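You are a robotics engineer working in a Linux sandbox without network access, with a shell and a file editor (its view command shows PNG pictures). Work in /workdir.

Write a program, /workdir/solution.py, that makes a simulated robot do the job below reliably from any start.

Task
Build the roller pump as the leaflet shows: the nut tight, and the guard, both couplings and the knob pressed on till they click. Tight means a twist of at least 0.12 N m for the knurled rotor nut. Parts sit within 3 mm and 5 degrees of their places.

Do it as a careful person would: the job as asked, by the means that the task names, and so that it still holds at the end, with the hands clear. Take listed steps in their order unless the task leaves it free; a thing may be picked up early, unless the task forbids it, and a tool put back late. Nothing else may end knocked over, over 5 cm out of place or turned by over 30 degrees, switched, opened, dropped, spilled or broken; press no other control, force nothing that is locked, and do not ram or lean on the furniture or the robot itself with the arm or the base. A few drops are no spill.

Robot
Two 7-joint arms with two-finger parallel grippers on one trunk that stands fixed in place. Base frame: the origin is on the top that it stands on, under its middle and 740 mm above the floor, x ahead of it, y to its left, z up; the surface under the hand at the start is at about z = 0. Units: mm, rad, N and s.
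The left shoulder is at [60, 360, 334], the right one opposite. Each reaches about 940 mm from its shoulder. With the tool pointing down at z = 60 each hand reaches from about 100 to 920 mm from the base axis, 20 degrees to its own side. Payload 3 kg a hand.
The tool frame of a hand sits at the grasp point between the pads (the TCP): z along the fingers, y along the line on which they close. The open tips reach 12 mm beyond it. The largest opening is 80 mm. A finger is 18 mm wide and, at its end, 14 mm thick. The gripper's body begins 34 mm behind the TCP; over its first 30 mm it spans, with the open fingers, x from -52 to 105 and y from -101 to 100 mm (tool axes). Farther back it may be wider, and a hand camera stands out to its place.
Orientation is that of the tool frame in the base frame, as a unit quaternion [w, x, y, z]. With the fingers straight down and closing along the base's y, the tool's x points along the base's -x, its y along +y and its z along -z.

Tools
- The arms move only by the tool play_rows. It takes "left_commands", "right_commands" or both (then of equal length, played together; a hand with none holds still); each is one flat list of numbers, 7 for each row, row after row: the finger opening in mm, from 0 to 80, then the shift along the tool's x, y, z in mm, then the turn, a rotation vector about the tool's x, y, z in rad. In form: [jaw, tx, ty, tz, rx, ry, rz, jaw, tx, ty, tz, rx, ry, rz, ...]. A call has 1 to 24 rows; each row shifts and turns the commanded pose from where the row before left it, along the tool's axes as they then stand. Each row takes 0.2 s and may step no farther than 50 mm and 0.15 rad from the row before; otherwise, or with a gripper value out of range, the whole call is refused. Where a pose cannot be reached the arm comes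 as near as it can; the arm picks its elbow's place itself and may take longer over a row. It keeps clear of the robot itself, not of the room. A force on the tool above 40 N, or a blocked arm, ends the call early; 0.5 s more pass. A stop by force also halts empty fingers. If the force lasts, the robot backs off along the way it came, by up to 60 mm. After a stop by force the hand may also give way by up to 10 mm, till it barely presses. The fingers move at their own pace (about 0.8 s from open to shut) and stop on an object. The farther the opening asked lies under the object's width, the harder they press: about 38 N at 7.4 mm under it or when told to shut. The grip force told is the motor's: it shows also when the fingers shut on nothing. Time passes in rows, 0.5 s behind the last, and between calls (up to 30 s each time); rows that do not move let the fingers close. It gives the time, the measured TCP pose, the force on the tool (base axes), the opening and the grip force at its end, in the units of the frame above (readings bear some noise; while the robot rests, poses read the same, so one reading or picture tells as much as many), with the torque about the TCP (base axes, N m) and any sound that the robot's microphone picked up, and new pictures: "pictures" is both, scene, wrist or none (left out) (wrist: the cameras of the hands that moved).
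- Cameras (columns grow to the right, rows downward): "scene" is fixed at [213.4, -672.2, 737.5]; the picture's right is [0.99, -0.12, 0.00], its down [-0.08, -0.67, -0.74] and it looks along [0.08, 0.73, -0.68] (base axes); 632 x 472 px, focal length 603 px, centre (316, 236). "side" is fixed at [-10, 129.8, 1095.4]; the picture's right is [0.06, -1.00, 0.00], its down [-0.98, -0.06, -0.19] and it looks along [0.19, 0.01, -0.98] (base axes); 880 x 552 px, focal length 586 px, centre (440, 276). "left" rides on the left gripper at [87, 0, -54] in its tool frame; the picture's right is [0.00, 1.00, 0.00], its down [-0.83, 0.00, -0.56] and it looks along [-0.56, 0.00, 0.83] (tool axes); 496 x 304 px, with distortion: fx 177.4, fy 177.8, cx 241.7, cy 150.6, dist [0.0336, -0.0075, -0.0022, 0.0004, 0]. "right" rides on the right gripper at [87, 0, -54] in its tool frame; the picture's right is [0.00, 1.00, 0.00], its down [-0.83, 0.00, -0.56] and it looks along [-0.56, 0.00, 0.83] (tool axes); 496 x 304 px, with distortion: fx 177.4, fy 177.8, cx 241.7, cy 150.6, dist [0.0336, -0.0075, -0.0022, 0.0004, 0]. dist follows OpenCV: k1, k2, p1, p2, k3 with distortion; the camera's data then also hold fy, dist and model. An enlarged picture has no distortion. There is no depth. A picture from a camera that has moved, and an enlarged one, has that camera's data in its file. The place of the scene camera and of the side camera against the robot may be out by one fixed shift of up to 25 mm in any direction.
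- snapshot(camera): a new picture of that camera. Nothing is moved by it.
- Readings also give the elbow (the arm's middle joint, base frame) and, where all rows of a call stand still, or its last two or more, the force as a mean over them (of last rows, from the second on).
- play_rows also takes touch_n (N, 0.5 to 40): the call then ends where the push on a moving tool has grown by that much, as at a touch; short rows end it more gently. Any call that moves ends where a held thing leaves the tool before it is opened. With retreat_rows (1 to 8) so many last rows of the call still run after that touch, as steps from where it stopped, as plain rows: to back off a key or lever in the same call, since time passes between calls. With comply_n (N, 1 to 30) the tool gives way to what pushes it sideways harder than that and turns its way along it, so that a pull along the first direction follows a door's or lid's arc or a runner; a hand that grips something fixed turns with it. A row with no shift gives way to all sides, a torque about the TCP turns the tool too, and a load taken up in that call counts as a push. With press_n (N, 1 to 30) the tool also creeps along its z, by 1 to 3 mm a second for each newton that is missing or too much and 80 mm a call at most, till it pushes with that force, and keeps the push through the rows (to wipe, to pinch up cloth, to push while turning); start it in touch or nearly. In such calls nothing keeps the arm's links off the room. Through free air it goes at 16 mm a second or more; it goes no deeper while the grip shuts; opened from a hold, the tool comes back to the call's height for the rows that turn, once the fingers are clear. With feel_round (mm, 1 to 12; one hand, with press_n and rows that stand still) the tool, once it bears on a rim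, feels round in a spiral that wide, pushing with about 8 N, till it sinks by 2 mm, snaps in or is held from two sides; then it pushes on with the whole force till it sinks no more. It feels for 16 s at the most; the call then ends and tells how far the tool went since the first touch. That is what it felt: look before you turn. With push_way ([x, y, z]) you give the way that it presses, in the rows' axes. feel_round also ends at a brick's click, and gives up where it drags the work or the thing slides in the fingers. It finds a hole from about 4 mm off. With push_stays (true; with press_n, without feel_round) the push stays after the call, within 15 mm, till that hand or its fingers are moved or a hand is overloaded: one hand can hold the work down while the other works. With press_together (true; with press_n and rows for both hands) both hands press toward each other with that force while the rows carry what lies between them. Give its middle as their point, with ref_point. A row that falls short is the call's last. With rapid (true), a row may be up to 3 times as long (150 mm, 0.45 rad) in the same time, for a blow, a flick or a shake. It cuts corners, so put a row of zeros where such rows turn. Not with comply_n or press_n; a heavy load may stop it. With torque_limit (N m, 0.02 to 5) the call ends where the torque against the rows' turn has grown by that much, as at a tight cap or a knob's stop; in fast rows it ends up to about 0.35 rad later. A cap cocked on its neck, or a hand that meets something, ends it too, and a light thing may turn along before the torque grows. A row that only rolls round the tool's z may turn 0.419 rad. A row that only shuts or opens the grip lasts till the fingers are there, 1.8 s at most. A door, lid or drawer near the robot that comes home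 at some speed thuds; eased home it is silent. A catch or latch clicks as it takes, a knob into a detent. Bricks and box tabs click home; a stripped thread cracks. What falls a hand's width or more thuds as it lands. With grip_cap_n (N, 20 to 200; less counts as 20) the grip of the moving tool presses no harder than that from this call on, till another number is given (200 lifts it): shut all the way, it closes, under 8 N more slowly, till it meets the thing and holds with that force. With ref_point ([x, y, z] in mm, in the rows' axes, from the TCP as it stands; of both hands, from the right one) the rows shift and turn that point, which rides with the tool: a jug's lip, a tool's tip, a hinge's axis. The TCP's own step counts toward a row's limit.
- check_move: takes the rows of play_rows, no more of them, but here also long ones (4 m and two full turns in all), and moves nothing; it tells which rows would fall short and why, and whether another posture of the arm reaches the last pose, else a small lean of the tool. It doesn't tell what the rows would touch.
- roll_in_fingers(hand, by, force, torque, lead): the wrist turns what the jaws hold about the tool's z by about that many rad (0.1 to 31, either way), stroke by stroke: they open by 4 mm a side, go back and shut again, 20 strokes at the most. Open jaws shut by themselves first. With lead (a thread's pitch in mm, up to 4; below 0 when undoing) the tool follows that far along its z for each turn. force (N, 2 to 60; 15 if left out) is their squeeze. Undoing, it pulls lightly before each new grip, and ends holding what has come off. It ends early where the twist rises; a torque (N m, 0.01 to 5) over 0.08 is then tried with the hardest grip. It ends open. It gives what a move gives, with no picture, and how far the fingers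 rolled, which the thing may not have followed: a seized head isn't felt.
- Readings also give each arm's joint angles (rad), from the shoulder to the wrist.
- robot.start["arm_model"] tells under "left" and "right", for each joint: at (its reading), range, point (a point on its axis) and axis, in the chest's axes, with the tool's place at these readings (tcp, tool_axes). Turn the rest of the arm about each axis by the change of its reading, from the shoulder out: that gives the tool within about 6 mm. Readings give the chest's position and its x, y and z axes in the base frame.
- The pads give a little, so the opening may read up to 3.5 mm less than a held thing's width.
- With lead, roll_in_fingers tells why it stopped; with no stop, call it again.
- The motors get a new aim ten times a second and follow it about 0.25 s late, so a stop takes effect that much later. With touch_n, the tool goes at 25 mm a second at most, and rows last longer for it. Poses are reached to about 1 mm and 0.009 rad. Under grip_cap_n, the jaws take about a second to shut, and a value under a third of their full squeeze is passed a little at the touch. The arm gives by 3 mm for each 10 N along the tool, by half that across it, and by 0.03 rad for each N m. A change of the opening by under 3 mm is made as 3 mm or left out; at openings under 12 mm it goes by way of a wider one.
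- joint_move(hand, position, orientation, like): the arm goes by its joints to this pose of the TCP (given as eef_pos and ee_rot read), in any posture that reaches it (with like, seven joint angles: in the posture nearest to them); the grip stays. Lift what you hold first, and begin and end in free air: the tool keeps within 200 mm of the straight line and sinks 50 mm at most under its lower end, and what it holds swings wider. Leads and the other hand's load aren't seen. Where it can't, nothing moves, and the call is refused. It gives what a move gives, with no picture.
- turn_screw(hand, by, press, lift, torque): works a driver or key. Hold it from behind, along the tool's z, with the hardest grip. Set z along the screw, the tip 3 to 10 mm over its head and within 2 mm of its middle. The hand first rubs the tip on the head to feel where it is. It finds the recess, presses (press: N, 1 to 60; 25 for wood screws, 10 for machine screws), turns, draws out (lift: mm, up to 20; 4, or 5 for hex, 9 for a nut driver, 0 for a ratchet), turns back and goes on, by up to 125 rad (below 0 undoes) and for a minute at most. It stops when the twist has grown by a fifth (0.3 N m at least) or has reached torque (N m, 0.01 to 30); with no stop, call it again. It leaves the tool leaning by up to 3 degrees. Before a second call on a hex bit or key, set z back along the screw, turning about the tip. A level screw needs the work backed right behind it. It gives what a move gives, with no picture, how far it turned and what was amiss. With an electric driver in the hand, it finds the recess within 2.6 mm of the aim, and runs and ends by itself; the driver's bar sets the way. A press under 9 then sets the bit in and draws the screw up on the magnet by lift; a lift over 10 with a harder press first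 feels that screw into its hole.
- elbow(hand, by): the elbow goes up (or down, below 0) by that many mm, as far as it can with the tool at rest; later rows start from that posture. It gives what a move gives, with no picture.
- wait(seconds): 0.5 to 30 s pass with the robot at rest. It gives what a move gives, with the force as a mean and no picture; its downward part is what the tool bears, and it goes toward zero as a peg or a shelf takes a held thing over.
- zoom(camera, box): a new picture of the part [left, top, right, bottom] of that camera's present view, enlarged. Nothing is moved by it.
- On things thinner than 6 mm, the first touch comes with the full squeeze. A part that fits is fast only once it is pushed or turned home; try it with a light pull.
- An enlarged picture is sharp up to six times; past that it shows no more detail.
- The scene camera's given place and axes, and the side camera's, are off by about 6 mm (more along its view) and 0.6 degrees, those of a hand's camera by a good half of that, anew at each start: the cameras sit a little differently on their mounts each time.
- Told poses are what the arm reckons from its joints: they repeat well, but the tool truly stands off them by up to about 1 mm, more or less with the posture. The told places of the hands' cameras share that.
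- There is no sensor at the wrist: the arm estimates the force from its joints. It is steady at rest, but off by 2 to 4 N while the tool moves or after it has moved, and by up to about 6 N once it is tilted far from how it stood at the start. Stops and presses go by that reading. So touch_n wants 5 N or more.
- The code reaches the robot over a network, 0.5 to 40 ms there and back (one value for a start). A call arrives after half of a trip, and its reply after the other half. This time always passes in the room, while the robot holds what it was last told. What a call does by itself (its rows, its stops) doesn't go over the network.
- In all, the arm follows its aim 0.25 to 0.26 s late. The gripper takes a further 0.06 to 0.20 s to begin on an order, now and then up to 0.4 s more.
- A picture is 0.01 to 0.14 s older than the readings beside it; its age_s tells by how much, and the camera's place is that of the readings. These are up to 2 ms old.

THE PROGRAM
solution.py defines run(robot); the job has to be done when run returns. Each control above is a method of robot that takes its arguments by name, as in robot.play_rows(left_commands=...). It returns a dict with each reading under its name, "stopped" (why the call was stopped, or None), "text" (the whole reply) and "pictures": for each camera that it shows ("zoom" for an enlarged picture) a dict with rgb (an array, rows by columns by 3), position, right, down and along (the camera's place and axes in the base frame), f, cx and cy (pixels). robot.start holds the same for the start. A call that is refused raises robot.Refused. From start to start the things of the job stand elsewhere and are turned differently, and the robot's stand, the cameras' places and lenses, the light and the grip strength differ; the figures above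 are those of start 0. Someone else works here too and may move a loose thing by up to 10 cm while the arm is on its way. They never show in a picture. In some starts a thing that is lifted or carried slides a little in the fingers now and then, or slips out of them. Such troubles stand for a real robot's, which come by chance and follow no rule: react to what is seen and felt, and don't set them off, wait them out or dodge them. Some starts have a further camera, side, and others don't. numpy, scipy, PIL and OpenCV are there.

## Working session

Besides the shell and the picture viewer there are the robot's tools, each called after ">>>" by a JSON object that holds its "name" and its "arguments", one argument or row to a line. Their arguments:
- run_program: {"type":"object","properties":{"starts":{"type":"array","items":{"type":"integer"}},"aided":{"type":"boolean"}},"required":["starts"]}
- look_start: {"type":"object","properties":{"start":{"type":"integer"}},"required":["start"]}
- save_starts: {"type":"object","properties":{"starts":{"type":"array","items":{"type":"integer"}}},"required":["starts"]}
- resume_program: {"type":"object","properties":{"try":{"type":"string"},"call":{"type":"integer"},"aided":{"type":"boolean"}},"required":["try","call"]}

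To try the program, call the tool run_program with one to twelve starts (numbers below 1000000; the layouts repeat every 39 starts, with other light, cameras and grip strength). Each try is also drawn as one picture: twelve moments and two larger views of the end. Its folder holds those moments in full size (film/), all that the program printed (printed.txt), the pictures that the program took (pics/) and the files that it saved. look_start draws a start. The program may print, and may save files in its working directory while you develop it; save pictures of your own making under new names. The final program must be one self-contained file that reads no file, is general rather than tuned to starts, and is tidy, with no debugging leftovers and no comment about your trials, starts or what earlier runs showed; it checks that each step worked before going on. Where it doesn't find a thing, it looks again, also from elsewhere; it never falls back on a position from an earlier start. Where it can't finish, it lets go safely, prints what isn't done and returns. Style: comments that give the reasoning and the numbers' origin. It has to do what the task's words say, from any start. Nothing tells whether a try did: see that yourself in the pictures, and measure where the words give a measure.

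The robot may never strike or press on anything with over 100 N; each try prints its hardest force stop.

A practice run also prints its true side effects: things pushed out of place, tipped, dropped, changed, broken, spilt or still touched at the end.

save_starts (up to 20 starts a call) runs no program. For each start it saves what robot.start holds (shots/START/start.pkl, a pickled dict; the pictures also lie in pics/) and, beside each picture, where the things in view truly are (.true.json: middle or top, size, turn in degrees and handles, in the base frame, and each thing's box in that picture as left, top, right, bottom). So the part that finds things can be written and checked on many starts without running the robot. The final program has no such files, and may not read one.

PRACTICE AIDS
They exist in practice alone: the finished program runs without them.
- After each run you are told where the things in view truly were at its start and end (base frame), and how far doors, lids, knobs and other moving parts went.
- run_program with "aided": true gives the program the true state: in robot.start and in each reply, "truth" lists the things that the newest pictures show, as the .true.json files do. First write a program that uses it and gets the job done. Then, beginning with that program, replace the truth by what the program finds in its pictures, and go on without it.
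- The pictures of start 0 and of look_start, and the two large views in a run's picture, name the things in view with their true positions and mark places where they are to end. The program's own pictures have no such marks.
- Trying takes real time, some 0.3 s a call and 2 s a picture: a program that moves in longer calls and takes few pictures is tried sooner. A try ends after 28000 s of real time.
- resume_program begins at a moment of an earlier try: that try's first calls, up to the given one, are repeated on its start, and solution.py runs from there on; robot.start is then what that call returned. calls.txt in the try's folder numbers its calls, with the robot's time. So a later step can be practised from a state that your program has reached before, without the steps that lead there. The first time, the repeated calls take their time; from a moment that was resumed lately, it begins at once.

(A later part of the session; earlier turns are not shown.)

```bash
cd /workdir && cat dev/build.py dev/dump.py dev/resume.py dev/offline.py dev/mock.py dev/x_plans.py dev/lib.py dev/mont.py
```

```text
"""build.py final | build.py dev [extra files...] -> solution.py"""
import sys, glob, re
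mode=sys.argv[1]; out=''
for f in sorted(glob.glob('/workdir/src/*.py')):
    for line in open(f):
        if '#DEV' in line:
            code,repl=line.split('#DEV',1); ind=re.match(r' *',code).group()
            if mode=='final' or repl.strip():
                if repl.strip(): out+=ind+repl.strip()+'\n'
                continue
        out+=line
if mode!='final':
    for f in ['/workdir/dev/dump.py']+sys.argv[2:]: out+='\n'+open(f).read()
open('/workdir/solution.py','w').write(out.rstrip('\n')+'\n')
import symtable, builtins, ast
top=symtable.symtable(out,'solution.py','exec'); known={s.get_name() for s in top.get_symbols() if s.is_assigned() or s.is_imported() or s.is_namespace()}|set(dir(builtins))
used=set()
def walk(t):
    for s in t.get_symbols():
        if s.is_referenced() and (t is top or s.is_global()):
            used.add(s.get_name())
            if s.get_name() not in known: print('UNDEFINED',s.get_name(),'in',t.get_name())
    for c in t.get_children(): walk(c)
walk(top)
tree=ast.parse(out); attrs={n.attr for n in ast.walk(tree) if isinstance(n,ast.Attribute) and isinstance(n.ctx,ast.Load)}
defs={n.name for n in ast.walk(tree) if isinstance(n,ast.FunctionDef)}|{n.attr for n in ast.walk(tree) if isinstance(n,ast.Attribute) and isinstance(n.ctx,ast.Store)}|{n.target.id for n in ast.walk(tree) if isinstance(n,ast.AnnAssign)}
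for n in ast.walk(tree):
    if isinstance(n,ast.Attribute) and isinstance(n.value,ast.Name) and n.value.id in('self','arm','bench','view','kind','thing') and n.attr not in defs: print('NO ATTRIBUTE',n.value.id,n.attr,n.lineno)
if mode=='final':
    print('unused:',sorted((known-set(dir(builtins))-used-{'run'})|{d for d in defs if d not in attrs and d not in used and not d.startswith('__') and d!='run'}))
    print('long lines:',[i+1 for i,l in enumerate(out.split('\n')) if len(l)>100], 'lines',out.count('\n'))
import pickle, time, os
np.set_printoptions(precision=2, suppress=True, linewidth=200)
_DUMPS = [0]; TAG = ['']; _T0 = time.time(); STATE = {}
def DUMP(arm, view, picture, **extra):
    _DUMPS[0] += 1
    pickle.dump(dict(picture=picture, tool=view.tool, mount=arm.camera.mount, told=arm.camera.told, side=arm.side, width=arm.width, tag=TAG[0], joints=arm.joints, **STATE, **extra), open(f'v{_DUMPS[0]:03d}.pkl', 'wb'))
    view.number = _DUMPS[0]
def note(*args):
    args = [f'{a:.2f}' if isinstance(a, float) else a for a in args]
    with open('log.txt', 'a') as f: print(f'[{time.time() - _T0:.0f}s v{_DUMPS[0]}]', *args, file=f)
def SHORT(text):
    return ' | '.join(l.strip() for l in text.split('\n') if l.strip() and not l.startswith(('left_', 'right_', 'chest', 'clock')))[:420]
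import re as _re
def SHORT(text):
    text = _re.sub(r"(left|right) joints allow a turn[^\n]*", '', text)
    text = _re.sub(r"; the commanded pose [^\n]*", '', text).replace('the force on the tool changed by as much as was asked', 'touch').replace('stopped in row', 'stop')
    return ' | '.join(l.strip() for l in text.split('\n') if l.strip() and not l.startswith(('left_', 'right_', 'chest', 'clock')))[:300]
class Proxy:
    def __init__(self, robot):
        self._robot, self.calls, self.start, self.Refused = robot, 0, robot.start, robot.Refused
    def __getattr__(self, name):
        def call(**kw):
            self.calls += 1
            reply = getattr(self._robot, name)(**kw)
            text = SHORT(reply['text'])
            if name not in ('zoom', 'check_move', 'snapshot') and text:
                side = kw.get('hand') or ('left' if 'left_commands' in kw else 'right')
                note(f'    #{self.calls}', name, reply.get(side + '_eef_pos'), text)
            if name == 'check_move' and STATE.get('why') and 'fall short' in text: note('    check', text)
            return reply
        return call
def CHECKPOINT(job, k):
    things = lambda ts: [(t.kind.name, t.place, t.score) for t in ts]
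    state = dict(calls=job.robot.calls, k=k, fixed=[p for _, p in job.fixed], base=[job.base[a] for a in job.arms], loose=things(job.loose), built=things(job.built), bare=job.bare, busy=job.busy and job.busy.side,
                 arms=[dict(mount=a.camera.mount, told=a.camera.told, aim=a.aim, jaw=a.jaw) for a in job.arms], start=job.robot.start and {
                     **{n: v for n, v in job.robot.start.items() if n != 'pictures'}, 'pictures': {s: {**job.robot.start['pictures'][s], 'rgb': np.zeros((304, 496, 0))} for s in ('left', 'right')}})
    pickle.dump(state, open(f'state{k:02d}.pkl', 'wb'))
def RESTORE(robot, blob):
    import base64
    state = pickle.loads(base64.b64decode(blob)); proxy = Proxy(robot); proxy.start = state['start']; proxy.calls = state['calls']
    job = Job(proxy); kinds = {k.name: k for k in [base, *PARTS]}
    reply = proxy.wait(seconds=0.5)
    job.fixed = [(LEAFLET, p) for p in state['fixed']]
    job.loose, job.built = ([Thing(kinds[n], p, s) for n, p, s in state[key]] for key in ('loose', 'built'))
    for arm, b, a in zip(job.arms, state['base'], state['arms']):
        job.base[arm] = b; arm.note(reply); arm.camera.mount, arm.camera.told, arm.aim, arm.jaw = a['mount'], a['told'], a['aim'], a['jaw']
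    job.bare = state.get('bare'); job.busy = next((a for a in job.arms if a.side == state.get('busy')), None)
    return job, state['k']
"""resume.py RUN STEP [extra run file]: build solution.py to go on from that step; prints the call number."""
import sys, pickle, base64, subprocess
run, k = sys.argv[1], int(sys.argv[2])
blob = open(f'/workdir/runs/{run}/state{k:02d}.pkl', 'rb').read()
open('/tmp/_resume.py', 'w').write(f'BLOB = {base64.b64encode(blob)!r}\n' + '''
def run(robot):
    job, k = RESTORE(robot, BLOB)
    try:
        for j in range(k, len(STEPS)):
            CHECKPOINT(job, j)
            job.carry_out(STEPS[j])
    except Unfinished as reason:
        print(reason)
    job.use(None)
''')
subprocess.run(['python3', '/workdir/dev/build.py', 'dev', '/tmp/_resume.py', *sys.argv[3:]])
print('try', run, 'call', pickle.loads(blob)['calls'])
"""exec: a Job from the truth of a start, with a robot that reaches everything."""
exec(open('/workdir/dev/lib.py').read())
from mock import Mock
NAMES = {'pump rotor': rotor, 'nylon roller': roller, 'rotor plate': plate, 'knurled rotor nut': nut, 'hose cassette': cassette, 'rotor guard': guard,
         'speed knob': knob, 'inlet coupling': inlet, 'outlet coupling': outlet}
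def true_things(start):
    out = []
    for th in truth(start):
        k = NAMES.get(th['name'])
        if not k: continue
        x, y, z = th['centre']; p = upright(x, y, 0, np.radians(th['yaw']))
        if k is cassette: p = p @ shift(-13)
        if k in (inlet, outlet): p = p @ shift(-4.5) @ k.rests[0]
        out.append(Thing(k, p))
    return out
def true_leaflets(start):
    return [(LEAFLET, upright(*th['centre'][:2], 0, np.radians(th['yaw'] + 90)) @ shift(-96) @ LEAFLET_LEAN) for th in truth(start) if 'leaflet' in th['name']]
def restore(run, k):
    state = pickle.load(open(f'/workdir/runs/{run}/state{k:02d}.pkl', 'rb')); job = Job(Mock(int(run.split('start')[1]) % 39)); kinds = {k.name: k for k in [base, *PARTS]}
    job.fixed = [(LEAFLET, p) for p in state['fixed']]
    job.loose, job.built = ([Thing(kinds[n], p, s) for n, p, s in state[key]] for key in ('loose', 'built'))
    for arm, b, a in zip(job.arms, state['base'], state['arms']):
        job.base[arm] = b; arm.camera.mount, arm.camera.told, arm.aim, arm.jaw = a['mount'], a['told'], a['aim'], a['jaw']
    job.bare = state.get('bare')
    return job
"""Smoke test: perfect motion, blank pictures."""
import pickle, numpy as np, runpy, os, sys, tempfile
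from scipy.spatial.transform import Rotation as Rot
class Refused(Exception): pass
class Mock:
    Refused=Refused
    def __init__(s,n=0):
        s.start=pickle.load(open(f'/workdir/shots/{n}/start.pkl','rb')); s.st={k:v for k,v in s.start.items() if k!='pictures'}; s.n=0
        import json; s.start['truth']=json.load(open(f'/workdir/shots/{n}/pics/000_side.true.json'))['things']
    def R(s,h): w,x,y,z=s.st[h+'_ee_rot']; return Rot.from_quat([x,y,z,w]).as_matrix()
    def play_rows(s,pictures='none',**kw):
        s.n+=1
        for h in('left','right'):
            if h+'_commands' in kw:
                rows=np.reshape(kw[h+'_commands'],(-1,7)); assert 1<=len(rows)<=24
                p=np.array(s.st[h+'_eef_pos']); R=s.R(h)
                for r in rows:
                    assert np.linalg.norm(r[1:4])<=50 and (np.linalg.norm(r[4:])<=0.15 or abs(r[4])+abs(r[5])<1e-9 and abs(r[6])<=0.419) and 0<=r[0]<=80,r
                    p=p+R@r[1:4]; R=R@Rot.from_rotvec(r[4:]).as_matrix()
                q=Rot.from_matrix(R).as_quat(); s.st[h+'_eef_pos']=list(p); s.st[h+'_ee_rot']=[q[3],*q[:3]]; s.st[h+'_gripper_width']=rows[-1,0]
        return dict(s.st,pictures={})
    def check_move(s,**kw): return dict(text='every row is in reach')
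    def joint_move(s,**kw): return dict(s.st,pictures={})
    def wait(s,**kw): return dict(s.st,pictures={})
    def zoom(s,camera,box):
        assert 0<=box[0]<box[2]<=496 and 0<=box[1]<box[3]<=304,box
        R=s.R(camera); k=496/(box[2]-box[0])
        return dict(pictures=dict(zoom=dict(rgb=np.random.randint(100,104,(305,496,3)).astype(np.uint8),position=s.st[camera+'_eef_pos']+R@[87,0,-54],right=R@[0,1,0],down=R@[-.827,0,-.562],along=R@[-.562,0,.827],f=177*k,cx=(242-box[0])*k,cy=(151-box[1])*k)))
if __name__=='__main__':
    g=runpy.run_path('/workdir/solution.py'); os.chdir(tempfile.mkdtemp()); m=Mock(int(sys.argv[1]) if sys.argv[1:] else 0); g['run'](m); print('mock ok',m.n)
def plan_layouts(job, which):
    for arm in job.arms: arm.untwist(parking(arm))
    job.use = lambda arm: None; Arm.untwist = lambda *a: None
    kinds = {k.name: k for k in PARTS}; global note
    real, last = note, []
    note = lambda *a: last.append(a)
    P = job.floor.reshape(-1, 3)
    job.bare = np.minimum(gap(ROBOT, P + 4 * UP), 300).reshape(job.floor.shape[:2])
    class Done(Exception): pass
    for s in which:
        things, leaflets, (x, y) = LAYOUTS[s]
        job.loose = [Thing(kinds[n], np.array(p)) for n, p in things]; job.fixed = [(LEAFLET, np.array(p)) for p in leaflets]
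        job.base = {a: upright(x, y, 46, -np.pi / 2) for a in job.arms}; job.built = [Thing(base, pose())]; line = []
        for step in STEPS:
            cands = [t for t in job.loose if t.kind is step.kind]
            if cands:
                thing = cands[0]; t0 = time.time(); where = f'{step.kind.name[:3]}({thing.middle[0]:.0f},{thing.middle[1]:.0f})'
                if not job.direct_plan(thing, step):
                    def pick(plan): raise Done(plan)
                    job.pick = pick
                    try: job.fetch(thing)
                    except Done as d:
                        p = d.args[0]; tilt = np.arcsin((thing.place @ p.grip.tool)[2, 0])
                        line.append(f'{where} fetch {p.arm.side[0]} w{p.grip.width:.0f} t{tilt:.2f} c{p.cost:.0f} k{last[-1][2]}')
                    except Mishap: line.append(f'{where} FAIL {last[-1][1]}')
                job.loose.remove(thing)
            job.built.append(Thing(step.kind, job.part_of_pump(step.host).place @ shift(*step.seat)))
        real(s, '; '.join(line))
def run(robot):
    job = Job(Proxy(robot))
    if STATE.get('hover', True):
        job.survey()
        for thing in sorted(job.loose, key=lambda t: t.middle[1]):
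            plan = job.choose(thing, grips_for(thing, TILTS[1:4]), lambda arm, grip: (np.array([shift(z=80) @ thing.place]), 0), 20)
            if plan and job.go(plan.arm, hover(thing.place @ plan.grip.tool), jaw=plan.grip.width + SPARE):
                TAG[0] = 'cand ' + thing.kind.name; STATE['place'] = thing.place
                view = plan.arm.look(ball(thing.middle, thing.kind.radius + 16))
                note('cand', thing.kind.name, thing.middle, thing.score, settle(thing.kind, thing.place, view, 6, job.scene(plan.arm, thing)).score)
    plan_layouts(job, range(39))
"""Loads the program's own code for offline use, plus helpers."""
import sys, glob, pickle, json, os, time, subprocess
import numpy as np, cv2
np.set_printoptions(precision=2, suppress=True, linewidth=200)
sys.path.insert(0, '/workdir/dev')
from mont import mont
_src = ''
import re
for _f in sorted(glob.glob('/workdir/src/*.py')):
    _t = ''
    for _l in open(_f):
        if '#DEV' in _l:
            _c, _r = _l.split('#DEV', 1)
            _l = re.match(r' *', _c).group() + (_r.strip() or 'pass') + '\n'
        _t += _l
    exec(compile(_t, _f, 'exec'))
class Cam: pass
def load(path, camera=None):
    d = pickle.load(open(path, 'rb'))
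    if camera is None:
        camera = Cam(); camera.mount = d['mount'].copy(); camera.told = d['told']
    v = View(d['picture'], d['tool'], camera, [(fingers(d['width']), d['tool'])]); v.d = d; v.path = path
    return v
def loadrun(run, tag=None, side=None):
    out = []
    for p in sorted(glob.glob(f'/workdir/runs/{run}/v*.pkl')):
        v = load(p)
        if (tag is None or tag in v.d['tag']) and side in (None, v.d['side']): out.append(v)
    return out
def truth(start):
    things = {}
    for p in glob.glob(f'/workdir/shots/{start % 39}/pics/*.true.json'):
        for th in json.load(open(p))['things']: things[(th['name'], tuple(th['centre']))] = th
    return list(things.values())
def bgr(v): return v.rgb[:, :, ::-1].copy()
def draw(v, solids, place, im=None, scene=(), colour=(0, 255, 0), scale=1):
    if im is None:
        im = bgr(v)
        if scale != 1: im = cv2.resize(im, None, fx=scale, fy=scale, interpolation=cv2.INTER_CUBIC)
    P, _ = v.edges(solids, place, scene)
    for u in (v.project(P) + 0.5) * scale - 0.5: cv2.circle(im, tuple(np.round(u * 16).astype(int)), 10, colour, -1, cv2.LINE_AA, 4)
    return im
import cv2, numpy as np, sys
def mont(paths, out, cols=2, scale=1.0, labels=None):
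    ims=[cv2.imread(p) if isinstance(p,str) else p for p in paths]
    if scale!=1: ims=[cv2.resize(i,None,fx=scale,fy=scale,interpolation=cv2.INTER_CUBIC if scale>1 else cv2.INTER_AREA) for i in ims]
    h=max(i.shape[0] for i in ims); w=max(i.shape[1] for i in ims)
    rows=(len(ims)+cols-1)//cols
    M=np.zeros((rows*h,cols*w,3),np.uint8)
    for k,i in enumerate(ims):
        if i.ndim==2: i=cv2.cvtColor(i,cv2.COLOR_GRAY2BGR)
        i=i.copy()
        if labels: cv2.putText(i,str(labels[k]),(4,14),0,0.5,(0,255,255),1)
        M[k//cols*h:k//cols*h+i.shape[0],k%cols*w:k%cols*w+i.shape[1]]=i
    cv2.imwrite(out,M)
if __name__=='__main__':
    out=sys.argv[1]; cols=int(sys.argv[2]); sc=float(sys.argv[3])
    mont(sys.argv[4:],out,cols,sc,labels=['/'.join(p.split('/')[-3:]).replace('/pics','') for p in sys.argv[4:]])
```

```bash
cd /workdir && python3 dev/build.py dev && wc solution.py
```

```text
 1658 10235 82793 solution.py
```

>>> {"name": "run_program", "arguments": {
  "starts": [40,45,46,50]
}}

```text
start 40: the program ran to its end; ended at 777 s after 520 calls; force stops 0; side effects: none; picture: runs/030_start40/film.png
truly, at the start (base frame, mm): pump rotor middle [177.0, -92.0, 16.0], turned -102.0 degrees; nylon roller middle [335.0, 69.0, 9.0], turned 58.0 degrees; nylon roller middle [300.0, 221.0, 9.0], turned 98.0 degrees; nylon roller middle [350.0, 135.0, 9.0], turned 163.0 degrees; nylon roller middle [457.0, -5.0, 9.0], turned -2.0 degrees; rotor plate middle [202.0, 64.0, 4.0], turned 80.0 degrees; hose cassette middle [432.0, -198.0, 25.0], turned -21.0 degrees; knurled rotor nut middle [205.0, 5.0, 7.0], turned -106.0 degrees; rotor guard middle [336.0, -361.0, 12.0], turned -89.0 degrees; inlet coupling middle [384.0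, -18.0, 9.0], turned 164.0 degrees; outlet coupling middle [322.0, -473.0, 9.0], turned 107.0 degrees; speed knob middle [247.0, -335.0, 9.0], turned -31.0 degrees; pump leaflet middle [619.0, -150.0, 133.0], turned -90.0 degrees
truly, at the end (base frame, mm): pump rotor middle [275.0, -128.0, 64.0], turned -179.0 degrees; nylon roller middle [291.0, -111.0, 65.0], turned 24.0 degrees; nylon roller middle [292.0, -144.0, 65.0], turned -96.0 degrees; nylon roller middle [258.0, -145.0, 65.0], turned 108.0 degrees; nylon roller middle [258.0, -112.0, 65.0], turned -179.0 degrees; rotor plate middle [274.0, -129.0, 78.0], turned -179.0 degrees; hose cassette middle [275.0, -140.0, 71.0], turned -90.0 degrees; knurled rotor nut middle [275.0, -128.0, 90.0], turned -89.0 degrees; rotor guard middle [275.0, -127.0, 93.0], turned -104.0 degrees; inlet coupling middle [260.0, -189.0, 102.0], turned -13.0 degrees; outlet coupling middle [291.0, -188.0, 102.0], turned -29.0 degrees; speed knob middle [239.0, -222.0, 57.0], turned -1.0 degrees; measuring vial middle [275.0, 905.0, 31.0], turned -90.0 degrees; optics block middle [286.0, 820.0, 10.0], turned -90.0 degrees; meter chassis middle [275.0, 650.0, 32.0], turned -90.0 degrees; pond sample flask middle [190.0, -905.0, 9.0], turned -86.0 degrees
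Trying again: the roller slipped out of the fingers.
Trying again: the plate could not be carried to its place.

start 45: the program ran to its end; ended at 10 s after 14 calls; force stops 0; side effects: none; picture: runs/030_start45/film.png
truly, at the start (base frame, mm): pump rotor middle [225.0, 383.0, 16.0], turned -110.0 degrees; nylon roller middle [250.0, 133.0, 9.0], turned 75.0 degrees; nylon roller middle [140.0, -20.0, 9.0], turned 14.0 degrees; nylon roller middle [210.0, 82.0, 9.0], turned 175.0 degrees; nylon roller middle [449.0, -179.0, 9.0], turned 16.0 degrees; rotor plate middle [346.0, 131.0, 4.0], turned -176.0 degrees; hose cassette middle [416.0, 25.0, 25.0], turned -167.0 degrees; knurled rotor nut middle [292.0, 340.0, 7.0], turned -127.0 degrees; rotor guard middle [111.0, -158.0, 12.0], turned 125.0 degrees; inlet coupling middle [414.0, -80.0, 9.0], turned -31.0 degrees; outlet coupling middle [433.0, -237.0, 9.0], turned -117.0 degrees; speed knob middle [342.0, -273.0, 9.0], turned -158.0 degrees; pump leaflet middle [619.0, -50.0, 133.0], turned -90.0 degrees; thumb nut middle [360.0, 455.0, 9.0], turned 90.0 degrees; reading knob middle [435.0, 540.0, 9.0], turned 90.0 degrees; thumb nut middle [360.0, 520.0, 9.0], turned 90.0 degrees
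truly, at the end (base frame, mm): pump rotor middle [225.0, 383.0, 16.0], turned -110.0 degrees; nylon roller middle [250.0, 133.0, 9.0], turned 75.0 degrees; nylon roller middle [140.0, -20.0, 9.0], turned 14.0 degrees; nylon roller middle [210.0, 82.0, 9.0], turned 175.0 degrees; nylon roller middle [449.0, -179.0, 9.0], turned 16.0 degrees; rotor plate middle [346.0, 131.0, 4.0], turned -176.0 degrees; hose cassette middle [416.0, 25.0, 25.0], turned -167.0 degrees; knurled rotor nut middle [292.0, 340.0, 7.0], turned -127.0 degrees; rotor guard middle [111.0, -158.0, 12.0], turned 125.0 degrees; inlet coupling middle [414.0, -80.0, 9.0], turned -31.0 degrees; outlet coupling middle [433.0, -237.0, 9.0], turned -117.0 degrees; speed knob middle [342.0, -273.0, 9.0], turned -158.0 degrees; pond sample flask middle [190.0, -805.0, 9.0], turned -86.0 degrees; meter chassis middle [275.0, 750.0, 32.0], turned -90.0 degrees; filtered sample flask middle [290.0, -805.0, 9.0], turned -95.0 degrees; meter cover middle [405.0, 750.0, 23.0], turned -90.0 degrees
the pump's base was not found

start 46: the program ran to its end; ended at 222 s after 148 calls; force stops 0; side effects: none; picture: runs/030_start46/film.png
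truly, at the start (base frame, mm): pump rotor middle [117.0, -49.0, 16.0], turned 98.0 degrees; nylon roller middle [384.0, 52.0, 9.0], turned -139.0 degrees; nylon roller middle [380.0, 159.0, 9.0], turned 152.0 degrees; nylon roller middle [127.0, 23.0, 9.0], turned 88.0 degrees; nylon roller middle [367.0, -16.0, 9.0], turned 141.0 degrees; rotor plate middle [163.0, 166.0, 4.0], turned -127.0 degrees; hose cassette middle [407.0, -155.0, 25.0], turned -15.0 degrees; knurled rotor nut middle [228.0, 229.0, 7.0], turned -177.0 degrees; rotor guard middle [227.0, -233.0, 12.0], turned -95.0 degrees; inlet coupling middle [461.0, 95.0, 9.0], turned -31.0 degrees; outlet coupling middle [320.0, 126.0, 9.0], turned 50.0 degrees; speed knob middle [338.0, -280.0, 9.0], turned -118.0 degrees; pump leaflet middle [619.0, -50.0, 133.0], turned -90.0 degrees
truly, at the end (base frame, mm): pump rotor middle [165.0, -7.0, 22.0], turned 3.0 degrees; nylon roller middle [384.0, 52.0, 9.0], turned -139.0 degrees; nylon roller middle [380.0, 159.0, 9.0], turned 152.0 degrees; nylon roller middle [127.0, 23.0, 9.0], turned 88.0 degrees; nylon roller middle [367.0, -16.0, 9.0], turned 141.0 degrees; rotor plate middle [163.0, 166.0, 4.0], turned -127.0 degrees; hose cassette middle [407.0, -155.0, 25.0], turned -15.0 degrees; knurled rotor nut middle [228.0, 229.0, 7.0], turned -177.0 degrees; rotor guard middle [227.0, -233.0, 12.0], turned -95.0 degrees; inlet coupling middle [461.0, 95.0, 9.0], turned -31.0 degrees; outlet coupling middle [320.0, 126.0, 9.0], turned 50.0 degrees; speed knob middle [338.0, -280.0, 9.0], turned -118.0 degrees; pond sample flask middle [190.0, -805.0, 9.0], turned -86.0 degrees; meter chassis middle [275.0, 750.0, 32.0], turned -90.0 degrees; filtered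 sample flask middle [290.0, -805.0, 9.0], turned -95.0 degrees; meter cover middle [405.0, 750.0, 23.0], turned -90.0 degrees
Trying again: the rotor slipped out of the fingers.
no rotor was found

start 50: the program ran to its end; ended at 756 s after 485 calls; force stops 3, the hardest at 49 N; side effects: none; picture: runs/030_start50/film.png
truly, at the start (base frame, mm): pump rotor middle [115.0, -151.0, 16.0], turned 17.0 degrees; nylon roller middle [339.0, 103.0, 9.0], turned -139.0 degrees; nylon roller middle [436.0, 213.0, 9.0], turned -176.0 degrees; nylon roller middle [279.0, 155.0, 9.0], turned 19.0 degrees; nylon roller middle [203.0, 244.0, 9.0], turned -8.0 degrees; rotor plate middle [370.0, 344.0, 4.0], turned 103.0 degrees; hose cassette middle [432.0, -58.0, 25.0], turned 72.0 degrees; knurled rotor nut middle [363.0, 170.0, 7.0], turned 89.0 degrees; rotor guard middle [302.0, -265.0, 12.0], turned -115.0 degrees; inlet coupling middle [395.0, 118.0, 9.0], turned 172.0 degrees; outlet coupling middle [487.0, -240.0, 9.0], turned 171.0 degrees; speed knob middle [453.0, -421.0, 9.0], turned -130.0 degrees; pump leaflet middle [622.0, -70.0, 133.0], turned -91.0 degrees; reading knob middle [435.0, 540.0, 9.0], turned 90.0 degrees
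truly, at the end (base frame, mm): pump rotor middle [275.0, -28.0, 64.0], turned 95.0 degrees; nylon roller middle [259.0, -46.0, 65.0], turned -166.0 degrees; nylon roller middle [257.0, -13.0, 65.0], turned -162.0 degrees; nylon roller middle [293.0, -44.0, 65.0], turned 74.0 degrees; nylon roller middle [290.0, -10.0, 65.0], turned 114.0 degrees; rotor plate middle [275.0, -28.0, 78.0], turned 94.0 degrees; hose cassette middle [275.0, -42.0, 71.0], turned -90.0 degrees; knurled rotor nut middle [275.0, -28.0, 90.0], turned -87.0 degrees; rotor guard middle [275.0, -29.0, 93.0], turned -115.0 degrees; inlet coupling middle [259.0, -90.0, 102.0], turned -166.0 degrees; outlet coupling middle [290.0, -90.0, 102.0], turned -31.0 degrees; speed knob middle [239.0, -122.0, 58.0], turned -59.0 degrees; pond sample flask middle [190.0, -805.0, 9.0], turned -86.0 degrees; filtered sample flask middle [290.0, -805.0, 9.0], turned -95.0 degrees
Trying again: the fingers did not close on the rotor.
Trying again: the knob did not click.
```

```bash
cd /workdir && cat runs/030_start45/log.txt | cut -c1-260; echo; cat runs/030_start46/log.txt | cut -c1-260; echo; cut -c1-220 runs/030_start40/log.txt | grep -v "check_move" | head -150
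```

```text
[0s v0]    untwist right [1.208, -0.148, -0.578, 2.154, -0.091, 1.115, 0.675]
[4s v0]    untwist left [0.075, -0.328, 0.044, 2.445, 0.017, 1.025, 0.108]

[24s v16] calibrated left 6 first [-0.07 -7.88  0.82  3.02  2.95 -4.53] mount [ 3.46  2.74 -4.61] [-0.07 -0.19  0.09] base [275.6  -28.05  46.82] -89.88 [0.84, 0.95, 0.69, 0.98, 0.86, 0.95]
[24s v16]    untwist left [-0.716, 0.349, 1.698, 2.653, -0.62, 0.632, -2.426]
[40s v22] calibrated right 6 first [ 0.29 -9.98  0.18 -2.83 -1.63 -0.98] mount [-2.14 -2.05  0.22] [-0.18 -0.05 -0.02] base [274.92 -29.84  46.42] -89.87 [0.39, 0.47, 0.48, 0.51, 0.42, 0.43]
[49s v22] loose kno339,-280:1.00 nut226,229:0.96 gua226,-232:0.94 rol368,-11:0.92 rol381,169:0.91 rol386,59:0.90 pla161,166:0.89 rol123,28:0.89 rot115,-50:0.76 cas397,-148:0.69 inl464,104L:0.61 rol279,476:0.60 out320,134L:0.58 rol279,493:0.51 rol433,540:0.47
[49s v22] rotor
[56s v22]   plan left 0 12 7.80 [115.23 -49.84  16.35] [275.6  -28.05  48.32] 13.80 0.00 0.00
[62s v23]   hover [1.44 0.44 0.  ] 0.77
[64s v24]   down [0.01 0.   0.01] [0.77, 0.79] [-0.12 -0.33 -0.2 ]
[65s v24]   gripped 13.30
[67s v24]     #71 play_rows [219.4, -36.0, 135.0] stop 10 (left hand): the held thing left the tool
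[67s v24]   MISHAP the rotor slipped out of the fingers
[68s v24] rotor
[83s v34] loose kno339,-280:1.00 gua227,-232:0.95 nut227,229:0.92 rol386,59:0.91 rol382,169:0.90 pla161,166:0.89 rol368,-10:0.89 rol126,23:0.87 cas397,-148:0.71 inl465,104L:0.61 out320,134L:0.61 rol280,476:0.55 rol279,493:0.53 rol434,539:0.44
[109s v44] loose kno339,-280:1.00 pla162,169:0.99 gua227,-233:0.98 nut226,230:0.96 rol370,-16:0.96 rol386,59:0.91 rol382,169:0.90 rol126,24:0.89 cas394,-151:0.86 inl465,104L:0.61 out320,134L:0.61 rol280,476:0.55 rol279,493:0.53 rol434,539:0.44
[140s v54] loose kno339,-280:1.00 pla162,165:0.99 gua227,-233:0.98 nut227,228:0.97 rol370,-16:0.96 rol386,59:0.91 rol382,169:0.90 rol126,24:0.89 cas394,-151:0.86 inl465,104L:0.61 out320,134L:0.61 rol281,494:0.60 rol434,540:0.56 rol280,476:0.55 kno360,520:0.54
[179s v64] loose kno339,-280:1.00 pla159,172:0.99 nut225,236:0.98 gua227,-233:0.98 rol370,-16:0.96 rol380,166:0.92 rol386,59:0.91 rol125,23:0.89 cas394,-152:0.87 inl465,104L:0.61 out320,134L:0.61 rol281,494:0.60 rol279,476:0.58 rol434,540:0.56 kno360,520:0.54

[22s v16] calibrated left 6 first [-1.88  0.17  0.25  0.77  2.87 -0.32] mount [ 0.43  2.92 -0.39] [ 0.    0.17 -0.29] base [ 274.99 -127.73   46.3 ] -90.19 [0.84, 0.94, 0.91, 0.87, 0.86, 0.95]
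[22s v16]    untwist left [-0.274, 0.548, 1.326, 2.618, -2.098, 0.578, -1.192]
[40s v22] calibrated right 6 first [-1.78 -0.14  0.28  0.6  -0.76 -2.68] mount [ 0.86 -0.6  -2.68] [ 0.05 -0.11  0.11] base [ 275.1  -128.05   46.31] -89.82 [0.84, 0.94, 0.93, 0.97, 0.85, 0.94]
[49s v22] loose kno248,-334:1.00 nut205,5:1.00 gua338,-360:0.98 pla202,65:0.92 cas421,-192:0.87 rol335,71:0.86 rol457,-3:0.86 rol350,137:0.85 rol301,221:0.79 rot178,-92:0.77 kno361,353:0.62 nut281,376:0.61 out324,-472L:0
[49s v22] rotor
[54s v22]   plan left 0 3 5.83 [177.56 -91.52  16.35] [ 274.99 -127.73   47.8 ] 13.80 0.00 0.00
[58s v23]   hover [-0.43 -0.28  0.  ] 0.75
[61s v24]   down [ 0.07 -0.04 -0.14] [0.76, 0.83] [ 0.65 -0.03  0.7 ]
[62s v24]   gripped 13.20
[66s v25]   measure 65.20 held [-0.12 -0.03 -0.07] -0.06 0.85 host [0.03 0.06 0.01] 0.00 0.77
[68s v26]   measure 52.80 held [-0.06  0.02 -0.04] -0.06 0.88 host [ 0.04  0.01 -0.  ] 0.00 0.78
[70s v26]   passed 46.70 [ 0.05  0.23 41.37] [0.6 0.2 0. ]
[72s v27]   measure 30.00 held [ 0.   -0.01 -0.02] -0.08 0.85 host [-0.15 -0.01  0.01] -0.00 0.90
[73s v27]   passed 23.50 [ 0.12 -0.09 18.48] [1.5 1.2 1.7]
[78s v27]   pressed 8 [ 0.33 -0.4   0.18] [1.5 0.4 1.3]
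[80s v28]   check [ 0.51  0.03 -0.32] 0.73 True
[80s v28] roller
[82s v28]   plan left 0 12 2.99 [335.29  70.92   9.  ] [ 292.05 -110.79   55.8 ] 20 0.00 0.00
[83s v29]   hover [-0.28 -1.45  0.  ] 0.80
[85s v30]   down [0.05 0.07 0.07] [0.79, 0.69] [-0.36  0.32  0.2 ]
[86s v30]   gripped 19.10
[89s v31]   measure 42.60 held [ 0.09 -0.04  0.06] -0.07 0.66 host [ 0.24  0.24 -0.07] 0.03 0.74
[90s v32]   measure 30.60 held [ 0.05  0.03 -0.05] -0.07 0.70 host [-0.15 -0.56  0.07] 0.04 0.63
[92s v32]   passed 24.70 [ 0.28  0.15 20.16] [1.1 1.  0.1]
[98s v32]   pressed 8 [ 0.71 -0.31 -0.04] [1.7 1.3 2.8]
[101s v33]   check [0.19 0.03 0.93] 0.80 True
[101s v33] roller
[101s v33]   plan left 0 12 3.05 [457.07  -3.35   9.  ] [ 258.13 -111.01   55.82] 20 0.00 0.00
[103s v34]   hover [-0.27 -1.74  0.  ] 0.81
[105s v35]   down [-0.02  0.39  0.5 ] [0.53, 0.78] [-0.08 -0.35 -0.3 ]
[106s v35]   gripped 18.80
[110s v35]     #125 play_rows [324.7, -83.7, 129.2] heard: thud | stop 11 (left hand): the held thing left the tool
[110s v35]   MISHAP the roller slipped out of the fingers
[111s v35] roller
[125s v45] loose kno248,-334:1.00 gua338,-360:0.97 nut205,5:0.97 pla202,65:0.93 rol359,-178:0.90 cas421,-192:0.88 rol350,137:0.83 rol301,222:0.78 kno360,354:0.58 nut281,377:0.57 out324,-472L:0.51 nut288,582:0.51 inl385,-
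[130s v45]   plan left 0 9 9.83 [ 358.75 -177.74    9.  ] [ 258.13 -111.01   55.82] 20 0.00 0.00
[135s v46]   hover [-0.74 -0.77  0.  ] 0.73
[137s v47]   down [ 0.12 -0.01  0.18] [0.73, 0.0] [0.39 0.29 0.3 ]
[137s v47]   gripped 18.80
[144s v48]   measure 43.60 held [ 0.11 -0.03  0.05] -0.01 0.67 host [-0.31  0.15 -0.06] -1.45 0.71
[147s v49]   measure 30.60 held [ 0.1  -0.03 -0.04] -0.01 0.71 host [ 0.38 -0.38  0.08] -0.04 0.61
[149s v49]     #163 play_rows [258.4, -111.2, 92.7] stop 6 (left hand): touch
[149s v49]   passed 24.70 [-0.26  0.55 22.43] [-0.2  0.  -0.2]
[152s v49]     #164 play_rows [258.7, -111.1, 70.8] stop 12 (left hand): touch
[158s v49]   pressed 8 [-0.31  0.47  0.43] [-0.8  2.   2.9]
[161s v50]   check [0.06 0.42 1.19] 0.81 True
[161s v50] roller
[162s v50]   plan left 0 12 3.98 [350.22 136.9    9.  ] [ 257.69 -144.79   55.82] 20 0.00 0.00
[163s v51]   hover [-0.23 -2.02  0.  ] 0.78
[166s v52]   down [0.06 0.22 0.33] [0.79, 0.82] [ 0.48  0.19 -0.4 ]
[166s v52]   gripped 19.10
[170s v53]   measure 42.10 held [ 0.15 -0.06  0.12] 0.02 0.66 host [ 0.42  0.16 -0.01] 1.46 0.81
[172s v54]   measure 30.50 held [ 0.09 -0.02 -0.03] 0.01 0.67 host [ 0.08  0.18 -0.06] 0.02 0.80
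[174s v54]   passed 24.70 [ 0.07 -0.23 19.98] [0.9 1.3 0.8]
[181s v54]   pressed 8 [ 0.52 -0.21  0.38] [1.5 1.2 2.8]
[183s v55]   check [-0.24  0.16  1.  ] 0.60 True
[183s v55] roller
[184s v55]   plan left 0 12 5.54 [301.09 221.69   9.  ] [ 292.62 -144.97   55.74] 20 0.00 0.00
[188s v56]   hover [-0.9  -0.57  0.  ] 0.80
[190s v57]   down [-0.37  0.25  0.74] [0.83, 0.8] [-0.01 -0.6   0.3 ]
[191s v57]   gripped 19.10
[197s v58]   measure 43.20 held [ 0.05 -0.03 -0.07] 0.13 0.74 host [-0.8   0.34  0.08] 0.84 0.75
[199s v59]   measure 30.40 held [ 0.07  0.   -0.03] 0.07 0.72 host [-0.14  0.08  0.03] -0.08 0.75
[202s v59]   passed 24.70 [-0.87  1.37 22.5 ] [ 3.6 -0.7  6.3]
[205s v59]     #215 play_rows [291.9, -144.3, 70.7] stop 12 (left hand): touch
[211s v59]   pressed 8 [-0.46 -0.09  0.89] [ 4.  -1.9  4.3]
[214s v60]   check [-0.26 -0.23  1.41] 0.84 True
[214s v60] plate
[214s v60]    untwist left [-1.232, -0.447, 2.377, 2.182, 0.489, 0.695, -3.11]
[218s v60]   plan left 0 12 2.97 [202.35  64.85   4.  ] [ 274.73 -127.52   74.46] 48 0.00 0.00
[222s v61]   hover [ 0.34 -0.99  0.  ] 1.00
[224s v62]   down [-0.03  0.18  0.43] [1.0, 0.97] [ 0.52 -0.18  0.1 ]
[225s v62]   gripped 47.50
[227s v62]    go: insisting left True [ 274.73 -127.19  125.43] [2.552, -0.747, -1.778, 2.801, -1.405, 0.738, 0.302]
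[240s v62]     #241 play_rows [295.8, -101.0, 135.5] left hand out of reach, approached as far as the arm can: row 5 (row 5: joint 1 at its end (1 is at the shoulder); short by 34.0 mm and 0.087 rad)
[241s v62]     #242 play_rows [295.8, -100.9, 135.4] left hand out of reach, approached as far as the arm can: row 1 (row 1: joint 1 at its end (1 is at the shoulder); short by 35.0 mm and 0.087 rad)
[241s v62]   MISHAP the plate could not be carried to its place
[248s v62]     #247 play_rows [420.2, 80.0, 18.5] stop 8 (left hand): touch
[249s v62] plate
[249s v62]    untwist left [2.299, -1.367, -1.728, 2.416, -1.555, 1.312, 0.339]
[265s v72] loose kno248,-334:1.00 gua337,-360:0.97 nut205,5:0.97 pla421,79:0.95 cas421,-192:0.86 out324,-473L:0.52 nut438,438:0.51 nut282,377:0.49 inl385,-18L:0.47 nut288,582:0.44 kno362,356:0.43 kno270,458:0.40
[269s v72]   plan left 0 12 3.41 [421.24  79.34   4.  ] [ 274.73 -127.52   74.46] 48 0.00 0.00
[272s v73]   hover [-0.3   0.37  0.  ] 1.00
[275s v74]   down [-0.06  0.13  0.28] [1.0, 0.99] [-0.61  0.47  0.4 ]
[276s v74]   gripped 47.50
[277s v74]    go: insisting left True [ 275.53 -127.52  125.37] [2.482, -0.82, -1.953, 2.424, -1.232, 0.806, 0.26]
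[292s v75]   measure 38.40 held [-0.22 -0.06 -0.1 ] 0.16 0.96 host [-0.16  0.13 -0.03] 0.58 0.58
[294s v76]   measure 27.30 held [-0.01 -0.    0.02] -0.02 0.95 host [-0.23 -0.06 -0.03] 0.03 0.56
[297s v76]   passed 20.10 [ 0.6   0.29 15.16] [ 2.2 -0.4  0.1]
[299s v77]   measure 12.30 held [-0.01  0.01  0.03] -0.07 0.95 host [ 0.05 -0.18  0.02] -0.25 0.53
[301s v77]   passed 6.10 [0.07 0.26 1.42] [ 1.2 -0.5  0.8]
[309s v77]   pressed 8 [-0.82  0.48  0.02] [1.9 0.1 1.7]
[312s v78]   check [-0.65  0.05 -0.69] 0.91 True
[312s v78] nut
[313s v78]   plan left 0 12 4.76 [205.45   5.04   7.  ] [ 274.39 -127.64   81.41] 24 0.00 0.00
[315s v79]   hover [-0.52 -0.18  0.  ] 0.76
[317s v80]   down [0.03 0.08 0.08] [0.76, 0.66] [ 0.02 -0.05  0.1 ]
[318s v80]   gripped 22.40
[321s v81]   measure 29.30 held [ 0.   -0.03  0.07] 0.04 0.64 host [-0.28 -0.45 -0.01] 0.12 0.88
[323s v82]   measure 19.60 held [-0.02 -0.01  0.01] 0.03 0.59 host [ 0.08 -0.17 -0.07] -0.00 0.92
[325s v82]     #322 play_rows [274.2, -128.9, 108.1] stop 5 (left hand): touch
[325s v82]   passed 13.10 [-0.21 -0.52 11.88] [-0.1  2.1  1.5]
[330s v82]     #323 play_rows [275.1, -127.6, 103.4] the left tool went since the first touch: [0.6, 0.9, -4.6] | stop 5 (left hand): it sank and bears again, or is held from two sides
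[331s v82]     #325 play_rows [275.1, -127.6, 103.4] stop 3 (left hand): touch
[334s v82]   pressed 8 [1.1  0.35 7.08] [-0.2  3.1  3.4]
[371s v82]     #328 roll_in_fingers [274.9, -128.0, 101.9] fingers rolled: 19.024 | strokes: 7
[371s v82]   rolled [ 0.96 -0.07  5.68] 36.00 [-0.28, -0.12, -0.07]
[406s v82]     #329 roll_in_fingers [274.9, -127.2, 100.1] fingers rolled: 15.708 | strokes: 6
[406s v82]   rolled [1.23 0.65 3.88] 35.60 [-0.17, 0.02, -0.19]
[421s v82]     #330 roll_in_fingers [274.5, -127.7, 100.4] fingers rolled: 2.356 | strokes: 3 | stopped: the twist at the wrist rose to the torque asked for
[421s v82]   rolled [0.62 0.32 4.18] 36.00 [-0.13, 0.0, -0.07]
[423s v83]   check [0.6  0.34 0.35] 0.58 True
[423s v83] cassette
[424s v83]   plan left 0 5 1.61 [ 420.91 -191.94   24.4 ] [ 274.99 -127.73   46.3 ] 52 0.00 0.00
[428s v84]   hover [-0.82 -0.67  0.  ] 0.76
[430s v85]   down [-0.04 -0.04  0.03] [0.76, 0.58] [ 0.26 -0.26  0.1 ]
[431s v85]   gripped 51.50
[436s v86]   measure 69.10 held [ 0.11  0.17 -0.02] 0.04 0.61 host [-0.01 -0.01 -0.02] 0.00 0.86
[438s v87]   measure 56.10 held [ 0.06  0.03 -0.02] 0.00 0.61 host [ 0.14  0.11 -0.04] 0.00 0.85
[439s v87]   passed 50 [ 0.2  -0.4  44.68] [ 0.2  0.6 -0.1]
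[442s v88]   measure 12.70 held [ 0.13 -0.01  0.03] -0.01 0.57 host [ 0.02  0.07 -0.02] 0.00 0.64
[444s v88]   passed 6 [0.56 0.39 1.04] [-0.4  1.4  0.4]
[448s v88]   pressed 8 [-0.28 -0.36 -0.12] [ 0.9 -0.3  2.5]
[450s v89]   check [-0.01  0.01 -0.58] 0.84 True
[450s v89] guard
[451s v89]   plan left 0 12 6.32 [ 337.42 -359.92   11.7 ] [ 275.01 -127.74   80.1 ] 36 0.00 0.00
[453s v90]   hover [-1.42 -0.57  0.  ] 0.99
[455s v91]   down [0.18 0.19 0.36] [1.0, 0.88] [-0.09  0.36  0.4 ]
[456s v91]   gripped 34.30
[462s v92]   measure 23.30 held [0.04 0.06 0.06] 0.16 0.80 host [-0.17  0.38 -0.07] -0.01 0.61
[464s v93]   measure 10.90 held [ 0.05  0.02 -0.01] -0.01 0.80 host [-0.08 -0.04  0.03] -0.01 0.61
[467s v93]   passed 5.70 [0.52 0.16 2.66] [-1.1  1.4  5.6]
[475s v93]   pressed 15 [-0.17 -0.34  2.76] [ 0.9 -0.6  3.6]
[480s v93]     #386 play_rows [274.8, -128.7, 102.7] heard: snap
[481s v93]   pressed 23 [-0.05 -0.76  1.36] [ 1.  -0.3  5.3]
[485s v94]   check [ 0.01 -0.42  1.66] 0.91 True
[485s v94] knob
[487s v94]   plan left 0 12 4.53 [ 247.96 -334.01    8.75] [ 238.68 -221.61   48.27] 26 0.00 0.00
[489s v95]   hover [-1.17 -0.17  0.  ] 0.85
[493s v96]   down [-0.2  -0.17 -0.36] [0.86, 0.77] [ 0.26  0.09 -0.8 ]
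[494s v96]   gripped 25.10
[498s v97]   measure 30.10 held [-0.03 -0.04 -0.07] -0.16 0.80 host [ 0.33 -0.02  0.01] 0.01 0.72
[500s v98]   measure 17.00 held [ 0.02 -0.02 -0.02] -0.10 0.82 host [-0.21  0.18 -0.01] -0.03 0.88
[504s v98]   passed 11.50 [-0.41 -0.25  6.95] [1.7 1.2 1. ]
[505s v98]     #410 play_rows [239.1, -221.0, 65.3] stop 4 (left hand): touch
[510s v98]   pressed 15 [-0.12 -0.5   0.76] [1.5 1.6 6. ]
[514s v98]     #413 play_rows [238.9, -221.3, 64.1] heard: snap
[515s v98]   pressed 23 [-0.11 -0.39 -0.34] [1.3 2.8 7.3]
[519s v99]   check [ 0.03 -0.06  0.16] 0.79 True
[519s v99] outlet coupling
```

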